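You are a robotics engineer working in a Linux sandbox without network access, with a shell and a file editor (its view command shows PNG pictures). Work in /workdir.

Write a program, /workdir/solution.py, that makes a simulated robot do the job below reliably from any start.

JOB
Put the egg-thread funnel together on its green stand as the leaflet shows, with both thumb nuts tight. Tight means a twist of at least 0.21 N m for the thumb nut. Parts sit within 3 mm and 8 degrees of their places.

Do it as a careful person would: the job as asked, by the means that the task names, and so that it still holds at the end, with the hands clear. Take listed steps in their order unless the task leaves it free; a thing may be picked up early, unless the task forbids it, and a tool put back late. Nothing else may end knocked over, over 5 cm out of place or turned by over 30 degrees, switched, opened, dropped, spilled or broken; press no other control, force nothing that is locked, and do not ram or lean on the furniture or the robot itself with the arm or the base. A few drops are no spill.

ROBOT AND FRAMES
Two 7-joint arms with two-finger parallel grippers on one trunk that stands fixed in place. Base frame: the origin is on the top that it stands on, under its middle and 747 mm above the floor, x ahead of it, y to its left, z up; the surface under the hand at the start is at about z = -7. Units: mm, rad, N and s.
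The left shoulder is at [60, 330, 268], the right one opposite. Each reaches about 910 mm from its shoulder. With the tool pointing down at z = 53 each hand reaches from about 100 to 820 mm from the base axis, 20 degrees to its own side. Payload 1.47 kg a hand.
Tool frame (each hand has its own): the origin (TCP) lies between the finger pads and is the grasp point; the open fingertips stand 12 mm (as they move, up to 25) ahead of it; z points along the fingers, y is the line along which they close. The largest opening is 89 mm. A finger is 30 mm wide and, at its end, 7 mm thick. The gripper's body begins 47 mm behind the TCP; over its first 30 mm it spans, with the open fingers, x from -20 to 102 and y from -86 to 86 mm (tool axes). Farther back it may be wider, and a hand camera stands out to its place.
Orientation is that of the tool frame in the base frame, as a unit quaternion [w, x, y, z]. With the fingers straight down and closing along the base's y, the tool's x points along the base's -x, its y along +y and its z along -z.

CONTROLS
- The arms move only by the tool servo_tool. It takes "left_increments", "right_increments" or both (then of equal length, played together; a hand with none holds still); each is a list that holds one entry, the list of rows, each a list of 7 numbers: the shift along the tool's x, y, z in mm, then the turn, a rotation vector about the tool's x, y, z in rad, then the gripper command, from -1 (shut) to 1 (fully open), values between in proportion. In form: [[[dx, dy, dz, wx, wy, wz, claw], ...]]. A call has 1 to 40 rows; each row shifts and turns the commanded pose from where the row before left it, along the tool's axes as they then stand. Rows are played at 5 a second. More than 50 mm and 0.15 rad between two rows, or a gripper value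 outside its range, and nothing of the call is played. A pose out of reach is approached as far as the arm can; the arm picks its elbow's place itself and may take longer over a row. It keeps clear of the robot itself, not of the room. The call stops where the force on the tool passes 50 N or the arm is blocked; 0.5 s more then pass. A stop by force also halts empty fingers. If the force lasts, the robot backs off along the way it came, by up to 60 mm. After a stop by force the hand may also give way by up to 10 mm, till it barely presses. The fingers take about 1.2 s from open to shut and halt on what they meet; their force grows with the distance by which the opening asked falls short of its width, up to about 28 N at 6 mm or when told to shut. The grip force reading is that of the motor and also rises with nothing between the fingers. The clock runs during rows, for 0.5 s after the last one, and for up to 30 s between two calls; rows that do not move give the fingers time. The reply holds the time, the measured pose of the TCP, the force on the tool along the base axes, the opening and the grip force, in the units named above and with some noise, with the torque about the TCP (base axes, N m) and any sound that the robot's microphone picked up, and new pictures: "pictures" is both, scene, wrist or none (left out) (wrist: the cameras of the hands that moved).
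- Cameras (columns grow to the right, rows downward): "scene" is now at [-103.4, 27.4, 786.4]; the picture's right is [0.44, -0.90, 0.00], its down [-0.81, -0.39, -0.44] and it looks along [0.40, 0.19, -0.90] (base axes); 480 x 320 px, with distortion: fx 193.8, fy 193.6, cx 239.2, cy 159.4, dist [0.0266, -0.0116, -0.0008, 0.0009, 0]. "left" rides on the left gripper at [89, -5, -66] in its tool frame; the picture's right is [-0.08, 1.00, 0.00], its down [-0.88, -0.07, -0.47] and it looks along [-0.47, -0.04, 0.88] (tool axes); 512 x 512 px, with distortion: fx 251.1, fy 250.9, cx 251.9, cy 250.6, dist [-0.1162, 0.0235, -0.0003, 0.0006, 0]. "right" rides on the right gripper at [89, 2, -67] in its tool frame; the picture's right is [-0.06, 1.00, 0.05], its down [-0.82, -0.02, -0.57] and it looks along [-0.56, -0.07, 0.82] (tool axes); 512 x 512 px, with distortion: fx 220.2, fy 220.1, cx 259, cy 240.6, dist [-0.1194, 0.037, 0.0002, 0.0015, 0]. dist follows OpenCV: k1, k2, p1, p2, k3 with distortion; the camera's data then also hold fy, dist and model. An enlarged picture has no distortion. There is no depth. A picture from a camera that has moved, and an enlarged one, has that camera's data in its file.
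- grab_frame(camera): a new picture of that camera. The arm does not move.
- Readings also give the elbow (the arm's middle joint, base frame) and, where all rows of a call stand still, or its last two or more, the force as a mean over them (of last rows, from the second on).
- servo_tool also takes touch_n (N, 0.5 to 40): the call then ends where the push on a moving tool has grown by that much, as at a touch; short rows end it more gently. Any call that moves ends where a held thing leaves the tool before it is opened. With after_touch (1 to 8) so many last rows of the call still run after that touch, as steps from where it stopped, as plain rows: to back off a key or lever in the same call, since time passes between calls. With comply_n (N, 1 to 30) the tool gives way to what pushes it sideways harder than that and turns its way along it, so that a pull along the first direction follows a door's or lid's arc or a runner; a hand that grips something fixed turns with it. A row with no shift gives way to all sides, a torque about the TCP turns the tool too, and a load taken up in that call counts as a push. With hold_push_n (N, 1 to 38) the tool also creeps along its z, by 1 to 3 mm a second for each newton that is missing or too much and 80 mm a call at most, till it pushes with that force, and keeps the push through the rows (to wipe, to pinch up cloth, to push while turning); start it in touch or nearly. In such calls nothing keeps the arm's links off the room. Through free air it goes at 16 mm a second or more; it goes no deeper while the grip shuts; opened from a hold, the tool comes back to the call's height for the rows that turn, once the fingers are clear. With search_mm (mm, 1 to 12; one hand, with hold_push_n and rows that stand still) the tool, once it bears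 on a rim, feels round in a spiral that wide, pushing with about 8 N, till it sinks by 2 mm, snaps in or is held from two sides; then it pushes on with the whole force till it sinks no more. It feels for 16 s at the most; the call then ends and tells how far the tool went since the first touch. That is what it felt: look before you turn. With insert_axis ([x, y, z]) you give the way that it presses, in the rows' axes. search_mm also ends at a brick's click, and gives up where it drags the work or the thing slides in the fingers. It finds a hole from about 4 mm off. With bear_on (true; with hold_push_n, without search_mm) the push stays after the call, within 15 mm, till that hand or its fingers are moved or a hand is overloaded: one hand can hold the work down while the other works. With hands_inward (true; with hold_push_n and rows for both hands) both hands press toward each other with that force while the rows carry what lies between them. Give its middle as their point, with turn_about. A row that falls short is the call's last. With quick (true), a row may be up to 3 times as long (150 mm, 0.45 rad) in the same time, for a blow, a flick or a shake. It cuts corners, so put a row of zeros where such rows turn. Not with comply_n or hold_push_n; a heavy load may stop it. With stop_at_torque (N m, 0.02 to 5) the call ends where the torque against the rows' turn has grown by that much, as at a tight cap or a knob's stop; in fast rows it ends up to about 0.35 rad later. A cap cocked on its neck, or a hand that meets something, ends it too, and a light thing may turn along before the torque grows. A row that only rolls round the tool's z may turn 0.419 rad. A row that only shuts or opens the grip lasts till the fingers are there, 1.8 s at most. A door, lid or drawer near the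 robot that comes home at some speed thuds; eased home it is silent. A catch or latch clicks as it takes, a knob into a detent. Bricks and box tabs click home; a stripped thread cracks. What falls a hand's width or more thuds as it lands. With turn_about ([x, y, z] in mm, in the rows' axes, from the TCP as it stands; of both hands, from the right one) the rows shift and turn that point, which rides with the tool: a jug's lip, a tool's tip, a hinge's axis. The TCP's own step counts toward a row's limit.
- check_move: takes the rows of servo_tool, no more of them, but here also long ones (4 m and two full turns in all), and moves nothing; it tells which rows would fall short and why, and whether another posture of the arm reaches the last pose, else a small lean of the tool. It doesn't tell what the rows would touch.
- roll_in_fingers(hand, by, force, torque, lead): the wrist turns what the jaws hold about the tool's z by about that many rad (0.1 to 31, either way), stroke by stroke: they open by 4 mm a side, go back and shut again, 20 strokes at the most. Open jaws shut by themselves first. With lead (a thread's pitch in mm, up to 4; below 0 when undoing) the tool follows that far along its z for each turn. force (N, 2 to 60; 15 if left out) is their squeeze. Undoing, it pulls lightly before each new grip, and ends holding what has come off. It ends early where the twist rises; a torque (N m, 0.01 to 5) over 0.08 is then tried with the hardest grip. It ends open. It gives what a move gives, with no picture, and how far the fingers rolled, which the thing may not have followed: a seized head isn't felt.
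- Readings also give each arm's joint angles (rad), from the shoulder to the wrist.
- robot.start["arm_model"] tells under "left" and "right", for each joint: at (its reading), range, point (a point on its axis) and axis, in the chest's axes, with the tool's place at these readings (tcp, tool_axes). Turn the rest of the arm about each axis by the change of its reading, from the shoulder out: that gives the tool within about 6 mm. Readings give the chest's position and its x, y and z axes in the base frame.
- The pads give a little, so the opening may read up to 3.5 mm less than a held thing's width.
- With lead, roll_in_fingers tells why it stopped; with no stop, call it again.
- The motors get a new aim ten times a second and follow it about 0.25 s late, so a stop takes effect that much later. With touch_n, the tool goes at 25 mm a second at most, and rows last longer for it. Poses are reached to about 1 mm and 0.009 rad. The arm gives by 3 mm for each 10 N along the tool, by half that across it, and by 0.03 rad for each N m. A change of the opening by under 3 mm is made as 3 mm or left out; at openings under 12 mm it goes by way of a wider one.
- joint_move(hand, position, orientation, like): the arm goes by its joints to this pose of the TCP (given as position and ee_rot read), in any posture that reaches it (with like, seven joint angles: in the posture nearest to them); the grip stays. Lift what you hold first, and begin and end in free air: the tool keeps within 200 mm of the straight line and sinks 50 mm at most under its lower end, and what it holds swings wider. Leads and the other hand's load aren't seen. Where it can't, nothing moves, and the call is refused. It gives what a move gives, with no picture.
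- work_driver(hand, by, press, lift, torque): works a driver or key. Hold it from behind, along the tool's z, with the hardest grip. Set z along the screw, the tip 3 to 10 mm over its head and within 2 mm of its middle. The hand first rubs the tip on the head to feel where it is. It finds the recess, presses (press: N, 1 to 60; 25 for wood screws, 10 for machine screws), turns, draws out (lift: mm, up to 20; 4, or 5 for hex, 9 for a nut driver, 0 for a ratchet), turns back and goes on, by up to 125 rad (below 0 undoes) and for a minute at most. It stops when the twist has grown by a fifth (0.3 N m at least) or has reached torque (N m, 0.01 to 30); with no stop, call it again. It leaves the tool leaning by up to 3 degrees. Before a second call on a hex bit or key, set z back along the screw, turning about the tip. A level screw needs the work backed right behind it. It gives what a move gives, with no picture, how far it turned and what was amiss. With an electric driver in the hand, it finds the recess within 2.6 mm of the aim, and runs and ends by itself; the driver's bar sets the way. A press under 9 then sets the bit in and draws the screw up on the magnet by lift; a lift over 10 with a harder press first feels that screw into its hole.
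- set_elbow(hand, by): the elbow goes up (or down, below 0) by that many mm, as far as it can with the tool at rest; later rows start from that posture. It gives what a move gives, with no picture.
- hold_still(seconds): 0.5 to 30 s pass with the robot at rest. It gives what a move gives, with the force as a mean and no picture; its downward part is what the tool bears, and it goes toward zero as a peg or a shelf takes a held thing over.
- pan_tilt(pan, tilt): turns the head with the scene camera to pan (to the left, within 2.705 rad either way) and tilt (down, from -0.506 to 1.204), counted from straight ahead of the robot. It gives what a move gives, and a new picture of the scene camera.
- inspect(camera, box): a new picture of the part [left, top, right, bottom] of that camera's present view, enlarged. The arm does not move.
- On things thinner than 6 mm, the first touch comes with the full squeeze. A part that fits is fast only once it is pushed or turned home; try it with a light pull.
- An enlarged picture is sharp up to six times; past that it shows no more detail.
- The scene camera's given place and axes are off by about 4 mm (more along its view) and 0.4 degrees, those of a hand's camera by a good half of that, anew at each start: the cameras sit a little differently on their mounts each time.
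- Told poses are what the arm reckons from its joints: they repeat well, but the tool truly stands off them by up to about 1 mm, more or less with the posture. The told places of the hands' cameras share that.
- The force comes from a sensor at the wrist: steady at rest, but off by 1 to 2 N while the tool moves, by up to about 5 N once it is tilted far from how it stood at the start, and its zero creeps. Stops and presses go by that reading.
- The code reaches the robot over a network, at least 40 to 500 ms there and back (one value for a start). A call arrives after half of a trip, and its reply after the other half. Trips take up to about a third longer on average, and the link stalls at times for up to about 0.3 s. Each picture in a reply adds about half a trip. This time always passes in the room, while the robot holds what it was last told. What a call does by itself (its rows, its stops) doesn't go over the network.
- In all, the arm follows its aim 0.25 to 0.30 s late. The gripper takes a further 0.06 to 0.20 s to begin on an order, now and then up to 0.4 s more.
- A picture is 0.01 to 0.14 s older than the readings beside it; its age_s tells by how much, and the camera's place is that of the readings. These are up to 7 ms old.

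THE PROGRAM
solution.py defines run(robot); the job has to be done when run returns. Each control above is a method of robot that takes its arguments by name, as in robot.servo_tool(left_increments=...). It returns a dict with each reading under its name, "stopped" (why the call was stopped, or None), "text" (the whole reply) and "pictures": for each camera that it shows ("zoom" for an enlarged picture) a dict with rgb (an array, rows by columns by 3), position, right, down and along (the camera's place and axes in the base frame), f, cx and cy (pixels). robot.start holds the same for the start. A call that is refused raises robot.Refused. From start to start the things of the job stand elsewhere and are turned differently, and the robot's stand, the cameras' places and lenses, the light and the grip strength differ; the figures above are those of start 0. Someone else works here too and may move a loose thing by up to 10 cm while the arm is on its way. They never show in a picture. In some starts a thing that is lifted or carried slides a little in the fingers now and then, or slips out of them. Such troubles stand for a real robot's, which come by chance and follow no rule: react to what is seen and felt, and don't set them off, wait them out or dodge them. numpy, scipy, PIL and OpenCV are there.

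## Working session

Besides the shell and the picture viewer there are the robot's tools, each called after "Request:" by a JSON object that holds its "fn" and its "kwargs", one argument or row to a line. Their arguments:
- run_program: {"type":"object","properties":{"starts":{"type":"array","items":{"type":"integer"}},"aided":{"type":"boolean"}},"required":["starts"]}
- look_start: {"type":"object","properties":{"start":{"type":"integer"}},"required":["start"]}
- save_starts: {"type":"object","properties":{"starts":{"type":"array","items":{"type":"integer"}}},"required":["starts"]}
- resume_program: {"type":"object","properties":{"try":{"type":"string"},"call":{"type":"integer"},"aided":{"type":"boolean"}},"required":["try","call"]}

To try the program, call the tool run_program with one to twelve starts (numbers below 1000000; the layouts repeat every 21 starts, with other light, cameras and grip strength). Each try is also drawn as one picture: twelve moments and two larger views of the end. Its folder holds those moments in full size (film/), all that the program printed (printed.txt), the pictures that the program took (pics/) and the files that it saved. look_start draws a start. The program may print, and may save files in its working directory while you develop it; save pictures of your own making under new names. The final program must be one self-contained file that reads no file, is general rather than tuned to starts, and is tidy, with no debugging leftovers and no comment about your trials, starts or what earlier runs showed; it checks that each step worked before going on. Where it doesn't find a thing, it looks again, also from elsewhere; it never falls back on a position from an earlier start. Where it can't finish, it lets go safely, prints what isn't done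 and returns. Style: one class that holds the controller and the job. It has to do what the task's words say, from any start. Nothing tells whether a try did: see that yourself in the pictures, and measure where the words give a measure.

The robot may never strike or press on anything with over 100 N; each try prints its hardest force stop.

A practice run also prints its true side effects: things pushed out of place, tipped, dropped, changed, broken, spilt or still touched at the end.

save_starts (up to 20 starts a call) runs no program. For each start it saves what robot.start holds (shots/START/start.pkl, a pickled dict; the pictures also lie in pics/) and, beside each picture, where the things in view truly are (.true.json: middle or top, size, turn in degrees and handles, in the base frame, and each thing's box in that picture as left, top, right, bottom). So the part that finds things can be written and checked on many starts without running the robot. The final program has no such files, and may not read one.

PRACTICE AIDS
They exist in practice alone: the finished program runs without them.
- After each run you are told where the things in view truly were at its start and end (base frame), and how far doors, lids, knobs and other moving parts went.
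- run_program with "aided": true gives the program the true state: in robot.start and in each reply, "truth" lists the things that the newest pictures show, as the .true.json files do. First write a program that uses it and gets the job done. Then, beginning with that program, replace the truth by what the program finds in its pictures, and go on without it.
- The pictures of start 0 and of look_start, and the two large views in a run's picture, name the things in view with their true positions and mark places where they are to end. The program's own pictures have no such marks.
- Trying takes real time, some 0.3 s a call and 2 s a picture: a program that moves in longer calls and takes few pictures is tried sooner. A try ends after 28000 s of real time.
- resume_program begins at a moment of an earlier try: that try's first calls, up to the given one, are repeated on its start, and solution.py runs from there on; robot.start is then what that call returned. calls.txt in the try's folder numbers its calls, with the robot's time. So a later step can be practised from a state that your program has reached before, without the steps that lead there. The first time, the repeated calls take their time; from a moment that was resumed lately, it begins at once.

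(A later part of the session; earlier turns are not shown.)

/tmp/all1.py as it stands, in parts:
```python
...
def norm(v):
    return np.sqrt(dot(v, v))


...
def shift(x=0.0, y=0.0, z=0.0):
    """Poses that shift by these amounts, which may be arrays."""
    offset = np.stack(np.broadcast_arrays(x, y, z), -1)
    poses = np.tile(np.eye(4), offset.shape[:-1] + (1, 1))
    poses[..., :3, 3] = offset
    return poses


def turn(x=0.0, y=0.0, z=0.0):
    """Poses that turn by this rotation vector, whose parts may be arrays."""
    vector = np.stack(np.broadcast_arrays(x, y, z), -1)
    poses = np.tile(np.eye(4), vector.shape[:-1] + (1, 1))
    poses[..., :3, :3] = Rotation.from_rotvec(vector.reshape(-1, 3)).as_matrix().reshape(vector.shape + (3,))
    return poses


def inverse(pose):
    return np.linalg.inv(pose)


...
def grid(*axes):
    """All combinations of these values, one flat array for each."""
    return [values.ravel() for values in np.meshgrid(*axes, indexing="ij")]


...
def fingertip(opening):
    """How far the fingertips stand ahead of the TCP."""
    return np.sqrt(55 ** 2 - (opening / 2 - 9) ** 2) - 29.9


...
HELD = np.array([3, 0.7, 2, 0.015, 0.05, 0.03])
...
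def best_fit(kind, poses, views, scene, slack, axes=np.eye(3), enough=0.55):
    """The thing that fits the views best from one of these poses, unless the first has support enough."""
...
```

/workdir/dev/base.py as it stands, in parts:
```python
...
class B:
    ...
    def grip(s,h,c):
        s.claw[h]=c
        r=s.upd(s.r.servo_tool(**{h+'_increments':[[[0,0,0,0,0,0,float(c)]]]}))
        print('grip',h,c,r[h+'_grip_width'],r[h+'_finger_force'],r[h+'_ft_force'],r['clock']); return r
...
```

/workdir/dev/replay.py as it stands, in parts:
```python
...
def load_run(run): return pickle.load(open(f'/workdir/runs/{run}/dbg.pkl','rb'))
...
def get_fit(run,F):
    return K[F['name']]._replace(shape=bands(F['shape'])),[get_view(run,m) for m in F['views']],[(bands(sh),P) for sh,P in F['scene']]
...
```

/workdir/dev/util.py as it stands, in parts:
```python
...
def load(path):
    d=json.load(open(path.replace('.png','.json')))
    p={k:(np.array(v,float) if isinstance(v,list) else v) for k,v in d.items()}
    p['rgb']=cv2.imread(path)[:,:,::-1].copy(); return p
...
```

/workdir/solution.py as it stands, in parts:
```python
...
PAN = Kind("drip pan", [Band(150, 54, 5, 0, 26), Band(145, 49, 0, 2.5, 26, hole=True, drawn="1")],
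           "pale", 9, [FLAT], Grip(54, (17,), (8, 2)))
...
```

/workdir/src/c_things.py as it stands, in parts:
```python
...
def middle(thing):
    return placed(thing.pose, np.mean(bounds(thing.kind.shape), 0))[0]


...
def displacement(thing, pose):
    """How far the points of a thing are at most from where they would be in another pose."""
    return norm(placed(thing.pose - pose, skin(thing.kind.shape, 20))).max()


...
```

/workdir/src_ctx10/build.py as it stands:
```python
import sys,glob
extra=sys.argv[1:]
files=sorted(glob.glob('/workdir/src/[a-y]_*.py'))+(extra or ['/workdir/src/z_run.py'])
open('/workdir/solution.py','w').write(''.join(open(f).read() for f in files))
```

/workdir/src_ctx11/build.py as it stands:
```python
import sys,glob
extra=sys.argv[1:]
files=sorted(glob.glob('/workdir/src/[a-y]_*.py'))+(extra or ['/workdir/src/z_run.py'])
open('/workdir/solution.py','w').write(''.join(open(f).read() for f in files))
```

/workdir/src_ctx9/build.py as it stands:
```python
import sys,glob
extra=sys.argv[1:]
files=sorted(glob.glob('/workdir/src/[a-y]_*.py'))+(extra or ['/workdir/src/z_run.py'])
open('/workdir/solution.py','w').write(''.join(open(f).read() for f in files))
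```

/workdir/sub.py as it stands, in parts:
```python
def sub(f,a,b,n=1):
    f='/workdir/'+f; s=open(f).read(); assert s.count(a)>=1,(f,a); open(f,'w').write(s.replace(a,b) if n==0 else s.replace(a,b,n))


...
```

```bash
cd /workdir && cat src/i_work.py src/z_run.py; cat dev/dbg.py dev/showfit.py dev/replay.py
```

```text
    # Measuring at close range

    def can_slide(self, hand, goal):
        """Whether a straight way to the goal is clear for the arm, the hand and its load."""
        arm, way = self.arms[hand], [self.joints(hand)]
        for pose in shift(*np.outer((arm.aim - goal)[:3, 3], np.linspace(0.75, 0, 4))) @ goal:
            way.append(nearest(arm.chain, pose, way[-1]))
            if way[-1] is None or np.abs(way[-1] - way[-2]).max() > 0.5:
                return False
        solids = self.solids()
        gaps = self.gaps(hand, np.array(way[1:]), self.tool_balls(hand), solids, self.body(other_hand(hand)))
        return gaps.min() > 5 and clearance(carried(goal[None], self.tool_balls(hand)), self.columns())[0] > 5

    def side_views(self, hand, aside, thing=None):
        """Views from both sides of where the hand is, of one thing if that is given."""
        centre, views = self.arms[hand].aim, []
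        across = unit(centre[:3, 1] * (1, 1, 0))
        for side in (aside, -aside):
            for goal in shift(*side * across[:2], np.array([0, 40])) @ centre:
                if self.can_slide(hand, goal):
                    self.slide(hand, goal, 25)
                    views.append(self.look(hand, thing))
                    self.slide(hand, centre, 25)
                    break
        return views or [self.look(hand, thing)]

    def lose(self, thing, trouble):
        """Notes that a thing has to be looked for."""
        self.things = [other for other in self.things if other is not thing]
        self.lost.append(thing)
        raise RuntimeError(f"the {thing.kind.name} {trouble}")

    def on_stud(self, thing):
        return thing.kind is NUT and thing.pose[2, 2] > 0.95 and thing.pose[2, 3] - self.table[2, 3] > 100

    def sight(self, hand, thing):
        """Measures where a loose thing lies, if it shows. Tells whether that is about where it was thought to be."""
        kind, centre, before = thing.kind, shift(*middle(thing)), thing.pose
        steady = before[2, 2] > 0.999 or (before[2, 2] < 0.5 and kind is SPOUT)
        slack = LEVEL if self.on_stud(thing) else RESTING if steady else TIPPING
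        x, y, yaw = grid((0, -1, 1), (0, -1, 1), (0, -0.25, 0.25) if before[2, 2] < 0.5 else 0)
        starts = shift(x * kind.grain, y * kind.grain) @ centre @ turn(z=yaw) @ inverse(centre) @ before
        scene = [self.look(hand, thing)], self.screens(thing)
        seen = best_fit(kind, starts, *scene, slack)
        if kind is NUT and not self.on_stud(thing):
            tumbled = best_fit(kind, tumbles(seen, self.table[2, 3]), *scene, TIPPING, enough=1)
            seen = tumbled if tumbled.support > 0.55 and evidence(tumbled) > 1.4 * evidence(seen) else seen
        if seen.shown >= 12:
            if seen.support < 0.38:
                self.lose(thing, "isn't where it was")
            thing.pose = seen.pose
        return displacement(thing, before) < 7

    def check_hold(self, hand):
        """Makes sure that the load is still between the fingers. A soft one shows only in the grip's force."""
        arm = self.arms[hand]
        thing, grip = arm.load, arm.load.kind.grip
        thing.pose = self.tool(hand) @ arm.grip
        fitting = (grip.squeezed or grip.width) - 3.5 < self.opening(hand) < grip.width + 4
        if not fitting or self.readings[hand + "_finger_force"] < 1:
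            arm.load = None
            self.set_opening(hand, grip.width + 8)
            self.lose(thing, "isn't in the fingers")

    def sight_load(self, hand):
        """Measures how the load sits in the fingers, where it may have slid. A nut shows that only roughly."""
        self.check_hold(hand)
        arm, view = self.arms[hand], self.look(hand, self.arms[hand].load)
        kind, tool, view.loads = as_held(arm.load.kind, self.opening(hand)), self.tool(hand), []
        x, z, pitch = grid((0, -0.8, 0.8), (0, 0.8, 1.6), (0, -0.2, 0.2))
        pivot = tool @ shift(z=fingertip(self.opening(hand)) - 5)
        starts = pivot @ shift(x * kind.grain, 0, z * kind.grain) @ turn(y=pitch) @ inverse(pivot) @ tool @ arm.grip
        seen = best_fit(kind, starts, [view], [], HELD, tool[:3, :3])
        if seen.support < 0.5:
            arm.chances = 0
            raise RuntimeError(f"the {kind.name} doesn't show well in the fingers")
        change = inverse(arm.load.pose) @ seen.pose
        slid = norm(change[:3, 3]) > 3.5 or norm(turn_vector(change)) > 0.07
        trust = 0.35 if arm.load.kind is NUT and not slid else 1
        arm.grip = arm.grip @ shift(*trust * change[:3, 3]) @ turn(*trust * turn_vector(change))
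        if slid:
            raise RuntimeError(f"the {kind.name} has slid in the fingers")

    def sight_host(self, host, views):
        """Measures where a part of the assembly is, and with it the whole. Tells whether it was there."""
        seen = make_thing(host.kind, host.pose)
        fit([seen], views, self.screens(host), STANDING, (3, 1.5, 0.8, 0.4))
        there = seen.support > 0.27
        if there:
            self.move_assembly(host, seen.pose)
        return there

    def is_home(self, thing, step):
        """Whether a part is where a step puts it. It can't be too deep, so more is forgiven that way."""
        pose = inverse(self.of_kind(step.host)[0].pose @ step.seat) @ thing.pose
        error = middle(make_thing(thing.kind, pose - FLAT))
        aligned = pose[2, 2] > 0.99 and (is_round(thing.kind) or abs(pose[0, 0]) > 0.999)
        return aligned and norm(error[:2]) < 3.3 and -7 < error[2] < 3.3

    def check_seat(self, hand, thing, step):
        """Makes sure that a part sits in its place, if need be by a second look from both sides."""
        host, results = self.of_kind(step.host)[0], []
        on_host = inverse(host.pose) @ thing.pose
        self.sight_host(host, [self.look(hand)])
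        thing.pose = host.pose @ on_host
        for again in (False, True):
            views = self.side_views(hand, 40, thing) if again else [self.look(hand, thing)]
            seen = best_fit(thing.kind, shift(z=np.array([0, 4, 8])) @ thing.pose, views, self.screens(thing), SEATED)
            results += [seen] if seen.support > 0.45 else []
            if results and self.is_home(results[-1], step):
                thing.seated = True
                return
        if not results:
            self.lose(thing, "isn't on its seat")
        thing.pose = results[-1].pose
        raise RuntimeError(f"the {thing.kind.name} doesn't sit right")

    # Handling

    def go_to(self, move):
        """Makes room for an arm's work and takes the arm to where that begins."""
        self.attempt = move.hand, move.pose @ move.hold
        self.park(other_hand(move.hand), self.park_gaps(move.hand, move.joints))
        self.travel(move.hand, move.joints[-1])

    def reach_in(self, hand, tool, thing):
        """Takes a hand gently over the last stretch to a thing."""
        if not self.slide(hand, tool, 4, touch_n=4) and norm((self.tool(hand) - tool)[:3, 3]) > 2.5:
            raise RuntimeError(f"the fingers met something at the {thing.kind.name}")

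    def let_go(self, hand, opening):
        arm = self.arms[hand]
        if arm.load:
            arm.load.pose, arm.load = self.tool(hand) @ arm.grip, None
        self.set_opening(hand, opening)

    def withdraw(self, hand):
        """Takes a hand back out of where it has reached in. If something holds it back, it lets go of that."""
        arm = self.arms[hand]
        way_out, arm.way_out = arm.way_out, None
        if way_out is not None and not self.slide(hand, way_out, 5, touch_n=12):
            self.let_go(hand, self.opening(hand) + 8)
            arm.way_out = way_out
            raise RuntimeError(f"the {hand} hand was held back")

    def pick(self, thing, grasp):
        """Picks a thing up after a look from afar and one from close by, unless it has moved."""
        hand, arm = grasp.hand, self.arms[grasp.hand]
        self.set_opening(hand, grasp.opening)
        self.go_to(grasp)
        arm.way_out = arm.aim
        if not self.sight(hand, thing):
            return
        self.slide(hand, shift(*0.3 * grasp.way) @ thing.pose @ grasp.hold)
        self.sight(hand, thing)
        tool = thing.pose @ grasp.hold
        self.slide(hand, shift(*0.25 * grasp.way) @ tool)
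        self.reach_in(hand, tool, thing)
        grip = inverse(self.tool(hand)) @ thing.pose
        grip[1, 3] = inverse(grasp.hold)[1, 3]
        if self.on_stud(thing):
            self.unscrew(hand)
        self.set_opening(hand, thing.kind.grip.squeezed)
        arm.load, arm.grip, arm.chances, arm.way_out = thing, grip, 4, shift(*grasp.way) @ arm.aim
        self.check_hold(hand)
        self.withdraw(hand)
        self.check_hold(hand)
        if not is_round(thing.kind):
            self.sight_load(hand)

    def push(self, thing, move, push):
        """Pushes a thing along gently with the fingertips, unless it has moved. It then has to be looked for."""
        hand, arm = move.hand, self.arms[move.hand]
        self.set_opening(hand, move.opening)
        self.go_to(move)
        arm.way_out = arm.aim
        if self.sight(hand, thing):
            tool = thing.pose @ move.hold
            self.slide(hand, shift(*0.3 * move.way) @ tool)
            self.reach_in(hand, tool, thing)
            self.slide(hand, push @ arm.aim, 2, touch_n=4)
            self.slide(hand, shift(z=1.5) @ tool, 8, touch_n=4)
            self.lose(thing, "was pushed out to make room for a grip")

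    def lay_down(self, hand, step=None):
        """Lays the load on the table, if possible so that a new grip serves the step."""
        arm = self.arms[hand]
        thing, hold = arm.load, inverse(arm.grip)
        move = self.laying_down(thing, hand, hold, step) or self.laying_down(thing, hand, hold)
        if not move:
            arm.chances = 1
            raise RuntimeError(f"no place to lay the {thing.kind.name} down")
        self.go_to(move)
        self.check_hold(hand)
        arm.way_out = shift(z=40) @ arm.aim
        if self.slide(hand, shift(z=12) @ move.pose @ hold, touch_n=5):
            self.slide(hand, shift(z=-2) @ move.pose @ hold, 2, touch_n=2)
        self.let_go(hand, move.opening)
        self.settle(thing)
        self.withdraw(hand)

    def comes_off(self, hand):
        """Whether the nut in the fingers follows a light pull."""
        return self.slide(hand, shift(z=6) @ self.arms[hand].aim, 1, touch_n=7)

    def start_thread(self, hand):
        """Gives the nut in the fingers a first stroke. If it has taken the thread, centres the open hand round it."""
        self.check_hold(hand)
        arm, start = self.arms[hand], self.arms[hand].aim
        turned = start @ arm.grip @ turn(z=-self.stroke(hand, self.joints(hand)))
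        self.slide(hand, shift(z=-1) @ turned @ inverse(arm.grip), slack=8, stop_at_torque=SNUG)
        if self.comes_off(hand):
            raise RuntimeError("the thumb nut didn't take the thread")
        centre = (self.tool(hand) @ arm.grip)[:3, 3] + (fingertip(NUT.grip.width) + 7) * UP
        self.let_go(hand, NUT.grip.width + 10)
        self.slide(hand, shift(*centre) @ turn(z=np.arctan2(start[1, 0], start[0, 0])) @ turn(x=np.pi))

    def strokes(self, hand, way):
        """Grips a nut anew for each tool pose that it gives: the end of a stroke down (1) or up (-1) the thread.

        The hand keeps to where the stud draws it.
        """
        start, stroke = self.arms[hand].aim.copy(), self.stroke(hand, self.joints(hand), way)
        lead = THREAD_PITCH * stroke / (2 * np.pi)
        for travel in np.arange(lead, THREAD + 5, lead):
            self.set_opening(hand, 0)
            if self.opening(hand) < NUT.grip.width - 4:
                return
            advance, gripped = shift(z=-way * min(travel, THREAD)), self.tool(hand)
            yield advance @ start @ turn(z=way * stroke)
            start[:2, 3] = (gripped + self.tool(hand))[:2, 3] / 2
            self.set_opening(hand, NUT.grip.width + 10)
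            self.slide(hand, advance @ start)

    def tighten(self, hand):
        """Turns a snug nut on in small steps till it is firm or has long slipped in the fingers. Returns the twist."""
        torques = [0.0]
        while len(torques) < 21 and sum(torques[-3:]) / 3 < FIRM:
            self.slide(hand, self.arms[hand].aim @ turn(z=0.04))
            torques.append(self.readings[hand + "_wrist_torque"][2])
        return np.convolve(torques, np.ones(3) / 3).max()

    def screw_on(self, hand):
        """Turns the nut in the fingers down its stud. Tells whether it got tight, and not too soon."""
        self.start_thread(hand)
        top, snug = self.tool(hand)[2, 3], False
        for goal in self.strokes(hand, 1):
            if snug and self.tighten(hand) > TIGHT:
                return top - goal[2, 3] > THREAD / 2
            snug = not self.slide(hand, goal, slack=8, stop_at_torque=SNUG)
        return False

    def unscrew(self, hand):
        """Turns a nut up its stud till it follows a light pull."""
        for goal in self.strokes(hand, -1):
            self.slide(hand, goal, slack=8)
            if self.comes_off(hand):
                return

    def lower(self, move, step, seat):
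        """Lowers the load to its seat, and tries a little to each side where it catches on the way."""
        hand, hold, height = move.hand, inverse(self.arms[move.hand].grip), step.entry
        for x, y, yaw in FEELING:
            tool = seat @ shift(x, y) @ turn(z=yaw) @ hold
            if self.slide(hand, shift(z=height + 6) @ tool, 5, touch_n=6):
                self.slide(hand, shift(z=move.way[2] or -1.5) @ tool, 2.5, touch_n=3)
            height = (self.tool(hand) - tool)[2, 3]
            if height < step.drop + 1:
                return
        raise RuntimeError(f"the {step.kind.name} stopped {height:.0f} mm above its seat")

    def seat(self, move, step):
        """Brings the load over its seat, measures both, lowers it and checks how it sits."""
        hand, arm = move.hand, self.arms[move.hand]
        thing, host = arm.load, self.of_kind(step.host)[0]
        on_host = inverse(host.pose) @ move.pose
        self.go_to(move)
        if not self.sight_host(host, self.side_views(hand, 30 if is_round(thing.kind) else 70)):
            self.sight_load(hand)
            self.check_stand()
            self.go_to(move)
        self.sight_load(hand)
        seat = host.pose @ on_host
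        arm.way_out = shift(z=step.entry + CLEAR) @ seat @ inverse(arm.grip)
        self.lower(move, step, seat)
        fast = step.kind is not NUT or self.screw_on(hand)
        self.let_go(hand, move.opening)
        thing.pose, arm.way_out = seat if fast else thing.pose, shift(z=60) @ arm.aim
        self.withdraw(hand)
        if not fast:
            raise RuntimeError(f"the {thing.kind.name} didn't get tight")
        self.check_seat(hand, thing, step)

    # The job

    def recover(self):
        """Gets the hands out of where they were and finds again what has been lost."""
        for hand, arm in self.arms.items():
            if arm.load:
                self.check_hold(hand)
            self.withdraw(hand)
        while self.lost:
            self.find_again(self.lost[-1].kind, self.lost[-1].pose)
            self.lost.pop()

    def do_step(self, step):
        """Takes a step further from whatever state it is in. Tells whether it is done."""
        self.recover()
        for hand, arm in self.arms.items():
            if arm.load:
                move = arm.chances and self.seating(arm.load, hand, inverse(arm.grip), step)
                if move:
                    arm.chances -= 1
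                    self.seat(move, step)
                    return True
                self.lay_down(hand, step)
        if self.missing(step.host) or all(thing.seated for thing in self.of_kind(step.kind)):
            self.find_again(step.host if self.missing(step.host) else step.kind)
            return False
        loose = [thing for thing in self.of_kind(step.kind) if not thing.seated]
        for thing in loose:
            if step.kind is not NUT and self.is_home(thing, step):
                thing.seated = True
                return True
        seat = self.of_kind(step.host)[0].pose @ step.seat
        thing = min(loose, key=lambda thing: (norm((thing.pose - seat)[:3, 3]) > 40, thing.tries))
        thing.tries += 1
        grasp = self.plan_grasp(thing, step)
        if grasp:
            self.pick(thing, grasp)
        elif thing.tries > 1:
            self.push(thing, *self.plan_push(thing, 70 * (thing.tries % 2)))
        return False

    def persist(self, work, *arguments, rounds):
        """Repeats a piece of work till it tells that it is done, or for too long. Tells whether it was done."""
        deadline = self.readings["clock"] + PATIENCE
        for _ in range(rounds):
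            self.attempt = None
            try:
                if self.readings["clock"] < deadline and work(*arguments):
                    return True
            except (RuntimeError, self.robot.Refused) as trouble:
                print(f"Trying again: {trouble}.")
                self.failures += [] if self.attempt is None else [self.attempt]
        return False

    def leave(self, hand):
        """Puts down what a hand may still hold and takes it clear of the work."""
        self.withdraw(hand)
        if self.arms[hand].load:
            self.lay_down(hand)
        self.park(hand)
        return True

    def assemble(self):
        """Does the leaflet's steps in their order, and says what is left if one of them fails."""
        steps = list(STEPS)
        if self.persist(self.take_stock, rounds=3):
            while steps and self.persist(self.do_step, steps[0], rounds=40):
                steps.pop(0)
            for hand in sorted(HANDS, key=lambda hand: self.tool(hand)[2, 3]):
                self.persist(self.leave, hand, rounds=3)
        print("Not done: " + ", ".join(step.kind.name for step in steps) if steps else "The funnel is together.")


def run(robot):
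    FunnelAssembler(robot).assemble()


def run(robot):
    import pickle,time,traceback,copy,sys
    np.set_printoptions(precision=1,suppress=True,linewidth=200)
    RES=globals().get('RESUME')
    if RES:
        robot.start.update({k:v for k,v in RES['start'].items() if k not in robot.start or k=='pictures'})
    job=FunnelAssembler(robot); truth={}; log=open('log.txt','w'); n=[RES['n'] if RES else 0]; shots=[0]; fits=[]; allviews=[]
    NAME={'funnel':'copper funnel','spout':'brass spout','sieve':'yolk sieve','lid':'funnel lid','stand':'funnel stand'}
    def say(*a): print(n[0],*a,file=log,flush=True)
    call=job.call; hops=[]
    def spy(control,**a):
        before=job.joints(a['hand']) if 'hand' in a else None
        try: r=call(control,**a)
        except robot.Refused as e: say('  REFUSED',control,str(e)[:150]); raise
        n[0]+=1
        if r.get('truth') is not None and r.get('pictures'): truth['now']=r['truth']
        if r.get('stopped') and 'changed by as much' not in r['stopped']: say('  STOP',control,r['stopped'][:200])
        if control=='joint_move': hops.append((n[0],a['hand'],before,a['like'],job.joints(a['hand'])))
        if control=='roll_in_fingers': say('  roll [',a['by'],r.get('fingers rolled'),r.get('strokes'),']',job.tool(a['hand'])[:3,3],job.joints(a['hand']),'w',job.opening(a['hand']),r[a['hand']+'_wrist_torque'])
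        for line in (r.get('text') or '').split('\n'):
            if 'out of reach' in line: say('  SHORT',line[:250])
            if 'sound' in line or 'heard' in line or 'microphone' in line: say('  SOUND',line[:150])
        return r
    job.call=spy
    def err(th):
        tr=[t for t in truth.get('now',[]) if t['name']==NAME.get(th.kind.name,th.kind.name)]
        if not tr: return ''
        t=min(tr,key=lambda t:norm(middle(th)-t['centre']))
        return 'err %s tilt %.1f/%s'%(middle(th)-t['centre'],np.degrees(np.arccos(min(th.pose[2,2],1))),t['tilt'])
    view=job.view
    def spy_view(camera,picture):
        v=view(camera,picture); v.file=shots[0]; shots[0]+=1; v.truth=truth.get('now'); v.n=n[0]
        allviews.append(dict({k:x for k,x in vars(v).items() if k not in('tone','hue','free','loads')},loads=[(plain_shape(sh),P) for sh,P in v.loads])); return v
    job.view=spy_view
    def plain_shape(sh): return [tuple(b) for b in sh]
    def state():
        idx=lambda t:next(i for i,o in enumerate(job.things) if o is t)
        return dict(things=[(t.kind.name,t.pose.copy(),t.seated,t.tries) for t in job.things],lost=[(t.kind.name,t.pose.copy()) for t in job.lost],failures=list(job.failures),table=job.table.copy(),readings={k:v for k,v in job.readings.items() if k not in('pictures','truth','text')},
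          arms={h:dict(aim=a.aim,claw=a.claw,grip=a.grip,chances=a.chances,load=idx(a.load) if a.load else None,mount=a.mount,mount_error=a.mount_error,way_out=a.way_out) for h,a in job.arms.items()},truth=truth.get('now'))
    states={}
    plain=globals()['fit']; plain_best=globals()['best_fit']
    def note(who,before,th,views,scene,slack,rest,spreads=None):
        fits.append(dict(n=n[0],who=who,name=th.kind.name,shape=plain_shape(th.kind.shape),before=before,after=th.pose.copy(),support=th.support,scene=[(plain_shape(sh),P) for sh,P in scene],slack=slack,spreads=spreads,rest=rest,
            views=[dict({k:x for k,x in vars(v).items() if k not in('tone','hue','free','loads')},loads=[(plain_shape(sh),P) for sh,P in v.loads]) for v in views]))
        if who!='candidates': say('  fit',who,th.kind.name,'sup %.2f'%th.support,'moved',middle(th)-middle(make_thing(th.kind,before)),np.degrees(turn_vector(th.pose@inverse(before))),err(th))
    def spy_fit(things,views,scene,slack,spreads,*a,**k):
        before=things[0].pose.copy(); r=plain(things,views,scene,slack,spreads,*a,**k); who=sys._getframe(1).f_code.co_name
        if job.surveyed and len(things)==1 and who!='best_fit': note(who,before,things[0],views,scene,slack,a,spreads)
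        return r
    def spy_best(kind,poses,views,scene,slack,*a,**k):
        th=plain_best(kind,poses,views,scene,slack,*a,**k); note(sys._getframe(1).f_code.co_name,poses[0],th,views,scene,slack,a); return th
    globals()['fit']=spy_fit; globals()['best_fit']=spy_best
    def wrap(name,info):
        f=getattr(job,name)
        def g(*a,**k):
            say(name,info(*a),'t %.0f'%job.readings['clock']); states[(n[0],name)]=state()
            try: return f(*a,**k)
            except RuntimeError as e:
                if name in('do_step','take_stock','leave'): say('  ERROR',e); states[(n[0],'error')]=state()
                raise
        setattr(job,name,g)
    pit=lambda T:'p%.0f'%np.degrees(np.arcsin(np.clip(T[2,0],-1,1)))
    wrap('pick',lambda t,g:'%s %s %s %s c%.1f w%.0f'%(t.kind.name,middle(t),g.hand,pit(t.pose@g.hold),g.cost,g.opening))
    wrap('push',lambda t,m,p:'%s %s %s %s w%.0f by %s'%(t.kind.name,middle(t),m.hand,(t.pose@m.hold)[:3,2],m.opening,p[:3,3]))
    wrap('seat',lambda m,s:'%s %s ^%.0f'%(s.kind.name,pit(m.pose@m.hold),m.way[2]))
    wrap('lay_down',lambda h,s=None:h)
    wrap('feel_table',lambda:job.table[2,3])
    wrap('take_stock',lambda:'')
    wrap('leave',lambda h:h)
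    wrap('find_again',lambda k,p=None:k.name)
    wrap('check_stand',lambda:'')
    ch=job.check_hold
    def spy_hold(h):
        if job.arms[h].load.kind is GASKET: say('  hold w %.1f f %.1f'%(job.opening(h),job.readings[h+'_finger_force']))
        ch(h)
    job.check_hold=spy_hold
    ad=job.adopt
    def spy_adopt(c,k):
        r=ad(c,k)
        if job.surveyed: say('  adopt',[('%.2f'%a,middle(t).round().tolist(),any(t is x for x in r)) for a,t in sorted(c,key=lambda p:-p[0])[:4]],[err(t) for t in r])
        return r
    job.adopt=spy_adopt
    fa=job.find_again; misses=[0]
    def spy_find(*a):
        k=len(job.things); fa(*a); misses[0]+=len(job.things)==k
        if misses[0]>=2: raise KeyError('dev stop: not found twice')
    job.find_again=spy_find
    sl=job.slide
    strokes=[0]
    def spy_slide(h,goal,step=20.0,**k):
        r=sl(h,goal,step,**k)
        if 'stop_at_torque' in k:
            strokes[0]+=1
            if not r or strokes[0]%4==1: say('  roll [',strokes[0],r,job.tool(h)[:3,3],job.joints(h),job.readings[h+'_ft_force'],job.readings[h+'_wrist_torque'])
            if not r: strokes[0]=0
        if sys._getframe(1).f_code.co_name=='tighten': say('  tighten',job.readings[h+'_wrist_torque'])
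        if sys._getframe(1).f_code.co_name in('start_thread','comes_off'): say('  thread',job.tool(h)[:3,3],job.readings[h+'_ft_force'])
        if k.get('touch_n')==3: say('  lower left %.1f'%(job.tool(h)-goal)[2,3],r,job.readings[h+'_ft_force'],job.readings[h+'_wrist_torque'])
        return r
    job.slide=spy_slide
    wrap('calibrate',lambda *a:'%.1f %d things'%(job.table[2,3],len(job.things)))
    wrap('do_step',lambda s:s.kind.name)
    wrap('let_go',lambda h,o:'w %.1f f %.1f z %.1f'%(job.opening(h),job.readings[h+'_finger_force'],job.tool(h)[2,3]-job.table[2,3]))
    if RES:
        K={k.name:k for k in INVENTORY}; S=RES['state']; job.table=S['table']; job.surveyed=True; job.choose_parks(); job.failures=S['failures']
        for name,P,seated,tries in S['things']:
            t=make_thing(K[name],P); t.seated=seated; t.tries=min(tries,1); job.things.append(t)
        job.lost=[make_thing(K[name],P) for name,P in S['lost']]
        for h,a in S['arms'].items():
            vars(job.arms[h]).update(dict(chances=4),**a); job.arms[h].load=None if a['load'] is None else job.things[a['load']]
        job.take_stock=lambda:True
        del STEPS[:sum(t.seated for t in job.things)]
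        if RES.get('steps'): del STEPS[RES['steps']:]
    try:
        if RES and RES.get('code'): exec(RES['code'],dict(globals(),job=job,say=say,robot=robot,truth=truth))
        else: job.assemble()
    except Exception: print(traceback.format_exc()[-1500:]); say(traceback.format_exc())
    start={k:v for k,v in robot.start.items() if k in('arm_model','chest position')}
    start['pictures']={h:{k:(v if k!='rgb' else v.shape) for k,v in robot.start['pictures'][h].items()} for h in HANDS}
    pickle.dump(dict(views=allviews,hops=hops,states=states,fits=fits,start=start),open('dbg.pkl','wb'))
    print('calls',n[0],'clock',job.readings['clock'])
exec(open('/workdir/dev/replay.py').read())
# usage: showfit.py run:n[:who] ...
ims=[]
for a in sys.argv[1:]:
    run,n,*who=a.split(':')
    for F in load_run(run)['fits']:
        if F['n']==int(n) and (not who or F['who']==who[0]):
            k,vs,sc=get_fit(run,F)
            for v in vs:
                im=overlay(v,k,F['after'],sc); cv2.putText(im,'%s %s %s %.2f'%(run[:3]+run[9:],n,F['who'],F['support']),(4,16),0,0.5,(255,255,255),1); ims.append(im)
sheet(ims,min(len(ims),3 if len(ims)<7 else 4),sc=1 if len(ims)<7 else 0.75)
exec(open('/workdir/dev/fake.py').read())
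from PIL import Image
K={k.name:k for k in INVENTORY}
def load_run(run): return pickle.load(open(f'/workdir/runs/{run}/dbg.pkl','rb'))
def job_at(run,key):
    D=load_run(run); S=D['states'][key]; s=int(run.split('start')[1].split('_')[0])%21
    f=Fake(s if s<20 else 0); f.st.update(S['readings']); job=FunnelAssembler(f); job.readings.update(S['readings']); job.table=S['table']; job.surveyed=True; job.choose_parks()
    for n,P,seated,failed in S['things']:
        t=make_thing(K[n],P); t.seated=seated; t.tries=failed; job.things.append(t)
    for h,a in S['arms'].items():
        vars(job.arms[h]).update(a); job.arms[h].load=None if a['load'] is None else job.things[a['load']]
    job.failures=S.get('failures',[]); job.truth=S['truth']; return job
def bands(sh): return [Band(*b) for b in sh]
def get_view(run,m):
    v=SimpleNamespace(**m); v.loads=[(bands(sh),P) for sh,P in m['loads']]
    v.rgb=np.asarray(Image.open(sorted(glob.glob(f'/workdir/runs/{run}/pics/*.png'),key=lambda f:int(os.path.basename(f).split('_')[0]))[len(glob.glob(f'/workdir/runs/{run}/pics/000_*.png'))+m['file']]).convert('RGB'))
    v.tone=make_view(v.camera,dict(rgb=v.rgb,position=[0,0,0],right=[1,0,0],down=[0,1,0],along=[0,0,1],f=1,cx=0,cy=0)).tone; v.hue=v.free=None; return v
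def get_fit(run,F):
    return K[F['name']]._replace(shape=bands(F['shape'])),[get_view(run,m) for m in F['views']],[(bands(sh),P) for sh,P in F['scene']]
def overlay(v,kind,pose,scene,col=(0,255,255),im=None,gain=1.3):
    im=np.clip(v.rgb[:,:,::-1]*gain,0,255).astype(np.uint8) if im is None else im
    im=np.ascontiguousarray(im); draw(im,v,visible_edges(v,make_thing(kind,pose),scene)[0],col,r=0.9); return im
def json_views(run,job,lo,hi):
    out=[]
    for f in sorted(glob.glob(f'/workdir/runs/{run}/pics/*.json')):
        n,cam=os.path.basename(f)[:-5].split('_')
        if lo<=int(n)<=hi and cam in HANDS:
            p=json.load(open(f)); p['rgb']=np.asarray(Image.open(f[:-4]+'png').convert('RGB')); a=job.arms[cam]
            v=make_view(cam,p); v.balls=np.vstack([carried(v.eye@inverse(a.mount),hand_balls(30))[:-2],MAST_BALLS]+[job.body(h)[:8] for h in HANDS]); v.eye=v.eye@a.mount_error; v.rgb=p['rgb']; v.n=int(n); out.append(v)
    return out
```

```bash
cd /workdir && export OMP_NUM_THREADS=1 OPENBLAS_NUM_THREADS=1 && cp -r src src_ctx12 && cat dev/fake.py | head -30; cat > dev/t26.py <<'E'
exec(open('/workdir/dev/replay.py').read())
import time
for run in sorted(os.listdir('runs')):
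    if not run.startswith(('065','069')) or not os.path.exists(f'runs/{run}/dbg.pkl'): continue
    for F in load_run(run)['fits']:
        if F['who']=='sight_load' and F['name'] in sys.argv[1:]:
            k,vs,sc=get_fit(run,F); v=vs[0]
            axes=F['rest'][0]
            S=[s for (n,w),s in load_run(run)['states'].items() if n<=F['n']][-1]
            tool=v.eye@inverse(S['arms'][v.camera]['mount_error'])@inverse(S['arms'][v.camera]['mount'])
            x, z, pitch = grid((0, -0.8, 0.8), (0, 0.8, 1.6), (0, -0.2, 0.2))
            pivot = tool @ shift(z=fingertip(k.grip.width) - 5)
            starts = pivot @ shift(x * k.grain, 0, z * k.grain) @ turn(y=pitch) @ inverse(pivot) @ F['before']
            tr=[t for t in v.truth if k.name in t['name']]
            def err(th):
                if not tr: return ''
                t=min(tr,key=lambda t:norm(middle(th)-t['centre'])); return (middle(th)-t['centre']).round(1)
            a=best_fit(k,starts,vs,[],HELD,axes); t=time.time(); b=best_fit(k,starts,vs,[],HELD,axes,enough=1)
            print(run,F['n'],'%.2f'%a.support,err(a),'| %.2f'%b.support,err(b),'%.1fs'%(time.time()-t))
E
python dev/t26.py "drip pan"
```

```text
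import glob,pickle,time,sys,json
import os; ALL='/tmp/all%d.py'%(os.getpid()%4); open(ALL,'w').write(''.join(open(f).read() for f in sorted(glob.glob('/workdir/src/[a-y]_*.py'))))
exec(open('/workdir/dev/lib.py').read())
exec(compile(open(ALL).read(),ALL,'exec'))
NAMES={n:{k.name:k for k in INVENTORY}[k.name] for n,k in NAMES.items()}
np.set_printoptions(precision=2,suppress=True,linewidth=200)
class Fake:
    class Refused(Exception): pass
    def __init__(s,n):
        s.start=pickle.load(open(f'/workdir/shots/{n}/start.pkl','rb')); s.st=dict(s.start); s.hops=0
        s.ch={h:make_chain(s.start['arm_model'][h],np.array(s.start['chest position'])) for h in HANDS}
    def put(s,h,q,T=None):
        T=forward(s.ch[h],q)[3][0] if T is None else T
        s.st.update({h+'_joint angles':list(q),h+'_position':list(T[:3,3]),h+'_ee_rot':list(np.roll(Rotation.from_matrix(T[:3,:3]).as_quat(),1)),'stopped':None}); return dict(s.st)
    def joint_move(s,hand,position,orientation,like): s.hops+=1; return s.put(hand,np.array(like))
    def servo_tool(s,**a):
        h='left' if 'left_increments' in a else 'right'; q=np.array(s.st[h+'_joint angles']); T=shift(*s.st[h+'_position']); T[:3,:3]=Rotation.from_quat(np.roll(s.st[h+'_ee_rot'],-1)).as_matrix()
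        for r in a[h+'_increments'][0]:
            T=T@shift(*r[:3])@turn(*r[3:6]); n=nearest(s.ch[h],T,q)
            if n is None: print('fake: no posture')
            else: q=n
        s.st[h+'_grip_width']=44.4*(r[6]+1); return s.put(h,q,T)
    def pan_tilt(s,**a): return dict(s.st)
    def grab_frame(s,**a): return dict(s.st)
065_start357 102 0.77 [0.1 0.2 0.8] | 0.77 [0.1 0.2 0.8] 0.5s
065_start357 110 0.80 [-0.2 -0.3  1. ] | 0.80 [-0.2 -0.3  1. ] 0.5s
065_start358 90 0.87 [ 0.6 -0.   1.1] | 0.87 [ 0.6 -0.   1.1] 0.5s
065_start358 100 0.86 [ 0.7 -0.1  0.9] | 0.86 [ 0.7 -0.1  0.8] 0.6s
065_start359 92 0.82 [ 0.2 -0.3  1.4] | 0.82 [ 0.2 -0.3  1.4] 0.5s
065_start359 102 0.84 [ 0.4 -1.3  0.8] | 0.84 [ 0.4 -1.3  0.8] 0.5s
065_start360 100 0.88 [ 0.2 -0.2 -0. ] | 0.88 [ 0.2 -0.2 -0. ] 0.6s
065_start360 111 0.88 [-0.4 -0.4 -0.3] | 0.88 [-0.4 -0.4 -0.3] 0.6s
065_start361 95 0.79 [0.3 0.4 0.3] | 0.79 [0.3 0.4 0.3] 0.5s
065_start361 122 0.87 [ 0.1  0.9 -0.3] | 0.87 [ 0.1  0.9 -0.3] 0.5s
065_start361 134 0.89 [0.8 0.6 0.5] | 0.89 [0.8 0.6 0.4] 0.5s
065_start362 120 0.81 [-0.   0.   0.4] | 0.81 [-0.   0.   0.4] 0.5s
065_start362 131 0.82 [-0.8 -0.2  0.8] | 0.82 [-0.8 -0.2  0.8] 0.5s
065_start363 151 0.80 [ 0.4 -0.3  0.5] | 0.80 [ 0.4 -0.3  0.5] 0.5s
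065_start363 160 0.81 [-0.  -0.5  0.2] | 0.81 [-0.  -0.5  0.2] 0.6s
065_start364 103 0.87 [0.2 0.8 0.9] | 0.87 [0.2 0.8 0.9] 0.5s
065_start364 113 0.85 [ 0.1 -0.4  0.9] | 0.85 [ 0.1 -0.4  0.9] 0.5s
065_start365 94 0.88 [1.2 1.8 2.2] | 0.88 [1.2 1.8 2.1] 0.6s
065_start365 104 0.86 [ 0.1 -0.4  2.3] | 0.86 [ 0.1 -0.4  2.3] 0.6s
065_start366 92 0.75 [-0.7 -0.5 -0.1] | 0.75 [-0.7 -0.5 -0.1] 0.6s
065_start366 101 0.77 [-0.5 -0.9 -0.5] | 0.77 [-0.5 -0.9 -0.5] 0.5s
065_start367 112 0.81 [-0.5  0.1 -0.5] | 0.81 [-0.5  0.1 -0.5] 0.6s
065_start367 121 0.86 [-0.2 -0.4 -0.3] | 0.86 [-0.2 -0.4 -0.3] 0.6s
065_start368 83 0.85 [-0.6  0.4  0.6] | 0.85 [-0.6  0.3  0.6] 0.5s
065_start368 90 0.82 [0.8 0.  0.5] | 0.82 [0.8 0.  0.5] 0.5s
069_start369 99 0.78 [-0.8 -0.2  1.3] | 0.78 [-0.8 -0.2  1.3] 0.6s
069_start369 110 0.77 [ 0.5 -0.4  1.9] | 0.77 [ 0.5 -0.4  1.9] 0.5s
069_start369 118 0.64 [1.2 0.2 4. ] | 0.76 [ 0.6 -0.2  1.4] 0.6s
069_start369 126 0.63 [ 0.8 -0.1  4.7] | 0.73 [ 0.2 -0.4  2. ] 0.5s
069_start369 149 0.62 [1.4 0.2 4.3] | 0.71 [0.8 0.  1.5] 0.6s
069_start369 183 0.59 [ 0.9 -0.2 -0.8] | 0.59 [ 0.9 -0.2 -0.8] 0.5s
069_start369 192 0.59 [-0.1  0.2 -2. ] | 0.59 [-0.1  0.2 -2. ] 0.5s
069_start370 141 0.75 [ 0.4 -0.6  0.2] | 0.75 [ 0.4 -0.6  0.2] 0.5s
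069_start370 150 0.79 [ 0.5 -0.1 -0.2] | 0.79 [ 0.5 -0.1 -0.2] 0.5s
069_start371 92 0.83 [-1.4 -0.3  0. ] | 0.83 [-1.4 -0.3  0. ] 0.5s
069_start371 97 0.78 [-0.7 -0.1  0. ] | 0.78 [-0.7 -0.1  0. ] 0.5s
069_start372 94 0.81 [0.7 0.1 0.4] | 0.81 [0.7 0.1 0.4] 0.6s
069_start372 102 0.81 [ 0.3  0.6 -0.1] | 0.81 [ 0.3  0.6 -0.1] 0.5s
069_start373 92 0.56 [ 0.   0.3 -0.9] | 0.65 [-0.6  0.1  1. ] 0.5s
069_start373 101 0.56 [-0.2  0.6 -1.2] | 0.65 [0.2 0.2 0.5] 0.5s
069_start374 103 0.81 [-0.  -0.6  0.9] | 0.81 [-0.  -0.6  0.9] 0.5s
069_start374 111 0.83 [ 0.6 -0.2  1.1] | 0.83 [ 0.6 -0.2  1.1] 0.6s
069_start375 90 0.81 [0.1 0.3 1.1] | 0.81 [0.1 0.3 1.1] 0.5s
069_start375 100 0.83 [0.6 0.2 0.6] | 0.83 [0.6 0.2 0.6] 0.6s
069_start376 100 0.60 [ 0.2  0.1 -1. ] | 0.61 [ 1.  -0.3 -4.4] 0.5s
069_start376 110 0.58 [-0.9  0.8 -1.7] | 0.69 [-0.3  0.4  0.4] 0.5s
```

```bash
cd /workdir && export OMP_NUM_THREADS=1 OPENBLAS_NUM_THREADS=1 && cat > dev/t27.py <<'E'
exec(open('/workdir/dev/replay.py').read())
import time
cnt={}
for run in sorted(os.listdir('runs')):
    if not run.startswith(('065','069')) or not os.path.exists(f'runs/{run}/dbg.pkl'): continue
    D=load_run(run)
    for F in D['fits']:
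        if F['who']=='sight_load':
            cnt.setdefault(F['name'],[]).append(F['support'])
            if F['support']>=0.7: continue
            k,vs,sc=get_fit(run,F); v=vs[0]
            axes=F['rest'][0]
            S=[s for (n,w),s in D['states'].items() if n<=F['n']][-1]
            tool=v.eye@inverse(S['arms'][v.camera]['mount_error'])@inverse(S['arms'][v.camera]['mount'])
            x, z, pitch = grid((0, -0.8, 0.8), (0, 0.8, 1.6), (0, -0.2, 0.2))
            pivot = tool @ shift(z=fingertip(k.grip.width) - 5)
            starts = pivot @ shift(x * k.grain, 0, z * k.grain) @ turn(y=pitch) @ inverse(pivot) @ F['before']
            tr=[t for t in v.truth if k.name in t['name']]
            def err(th):
                if not tr: return ''
                t=min(tr,key=lambda t:norm(middle(th)-t['centre'])); return (middle(th)-t['centre']).round(1)
            a=best_fit(k,starts,vs,[],HELD,axes); t=time.time(); b=best_fit(k,starts,vs,[],HELD,axes,enough=0.7)
            if displacement(a,b.pose)>0.8: print(run,F['n'],k.name,'%.2f'%a.support,err(a),'| %.2f'%b.support,err(b),'%.1fs'%(time.time()-t))
for k,v in cnt.items(): print(k,len(v),np.percentile(v,[0,10,50,90]).round(2))
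E
python dev/t27.py
```

```text
065_start357 237 spout 0.69 [-0.  -0.4  0.2] | 0.79 [-1.6 -2.4  2.6] 0.6s
065_start361 398 thumb nut 0.69 [0.1 0.9 0.8] | 0.72 [-0.5  0.3  0. ] 0.8s
065_start362 403 thumb nut 0.68 [-0.3 -0.4  0.1] | 0.75 [0.4 0.3 1.4] 0.9s
065_start363 414 thumb nut 0.65 [0.3 0.7 1.2] | 0.65 [1.  1.6 2.1] 0.8s
065_start367 660 lid 0.64 [ 1.9 -0.4 -0.4] | 0.68 [ 4.3 -1.5 -3.4] 0.5s
065_start367 665 lid 0.61 [-0.8 -0.3  0. ] | 0.70 [ 0.6 -0.2  0.3] 0.5s
069_start369 118 drip pan 0.64 [1.2 0.2 4. ] | 0.76 [ 0.6 -0.2  1.4] 0.5s
069_start369 126 drip pan 0.63 [ 0.8 -0.1  4.7] | 0.73 [ 0.2 -0.4  2. ] 0.5s
069_start369 149 drip pan 0.62 [1.4 0.2 4.3] | 0.71 [0.8 0.  1.5] 0.5s
069_start369 560 spout 0.70 [1.4 0.5 0. ] | 0.72 [-0.1 -1.4  0.5] 0.6s
069_start369 649 thumb nut 0.69 [0.3 1.5 1.9] | 0.72 [-0.2  0.4  0.8] 0.7s
069_start373 92 drip pan 0.56 [ 0.   0.3 -0.9] | 0.65 [-0.6  0.1  1. ] 0.5s
069_start373 101 drip pan 0.56 [-0.2  0.6 -1.2] | 0.65 [0.2 0.2 0.5] 0.5s
069_start376 100 drip pan 0.60 [ 0.2  0.1 -1. ] | 0.61 [ 1.  -0.3 -4.4] 0.4s
069_start376 110 drip pan 0.58 [-0.9  0.8 -1.7] | 0.69 [-0.3  0.4  0.4] 0.5s
drip pan 46 [0.56 0.59 0.81 0.87]
spout plate 43 [0.58 0.67 0.74 0.77]
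spout 101 [0.66 0.74 0.82 0.88]
gasket 41 [0.71 0.74 0.77 0.83]
funnel 38 [0.63 0.66 0.71 0.75]
thumb nut 43 [0.65 0.69 0.73 0.76]
sieve 39 [0.61 0.67 0.74 0.82]
lid 39 [0.61 0.75 0.83 0.87]
```

```bash
cd /workdir && python - <<'E'
from sub import sub
sub('src/i_work.py','seen = best_fit(kind, starts, [view], [], HELD, tool[:3, :3])','seen = best_fit(kind, starts, [view], [], HELD, tool[:3, :3], 0.7 if arm.load.kind is PAN else 0.55)')
E
python src/build.py && awk 'length>120{print FILENAME": "FNR}' solution.py; python -c "import ast;ast.parse(open('solution.py').read())"; python -m pyflakes solution.py 2>&1 | head; grep -c '^class ' solution.py; grep -n 'open(\|pickle\|truth\|print(' solution.py; wc -l solution.py
```

```text
python3.13: No module named pyflakes
1
569:def footprint(shape, rest, grain, count=70):
589:    points = np.vstack(footprint(kind.shape, rest, kind.grain))
637:def in_the_open(points, eye, scene):
676:    keep[keep] = in_the_open(points[keep], eye, [(shape, thing.pose)] + view.loads + scene)
1030:            shown[shown] = in_the_open(spots[shown], eye[:3, 3], self.screens())
1238:        print(f"The {kind.name} wasn't found.")
1813:                print(f"Trying again: {trouble}.")
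1833:        print("Not done: " + ", ".join(step.kind.name for step in steps) if steps else "The funnel is together.")
1837 solution.py
```

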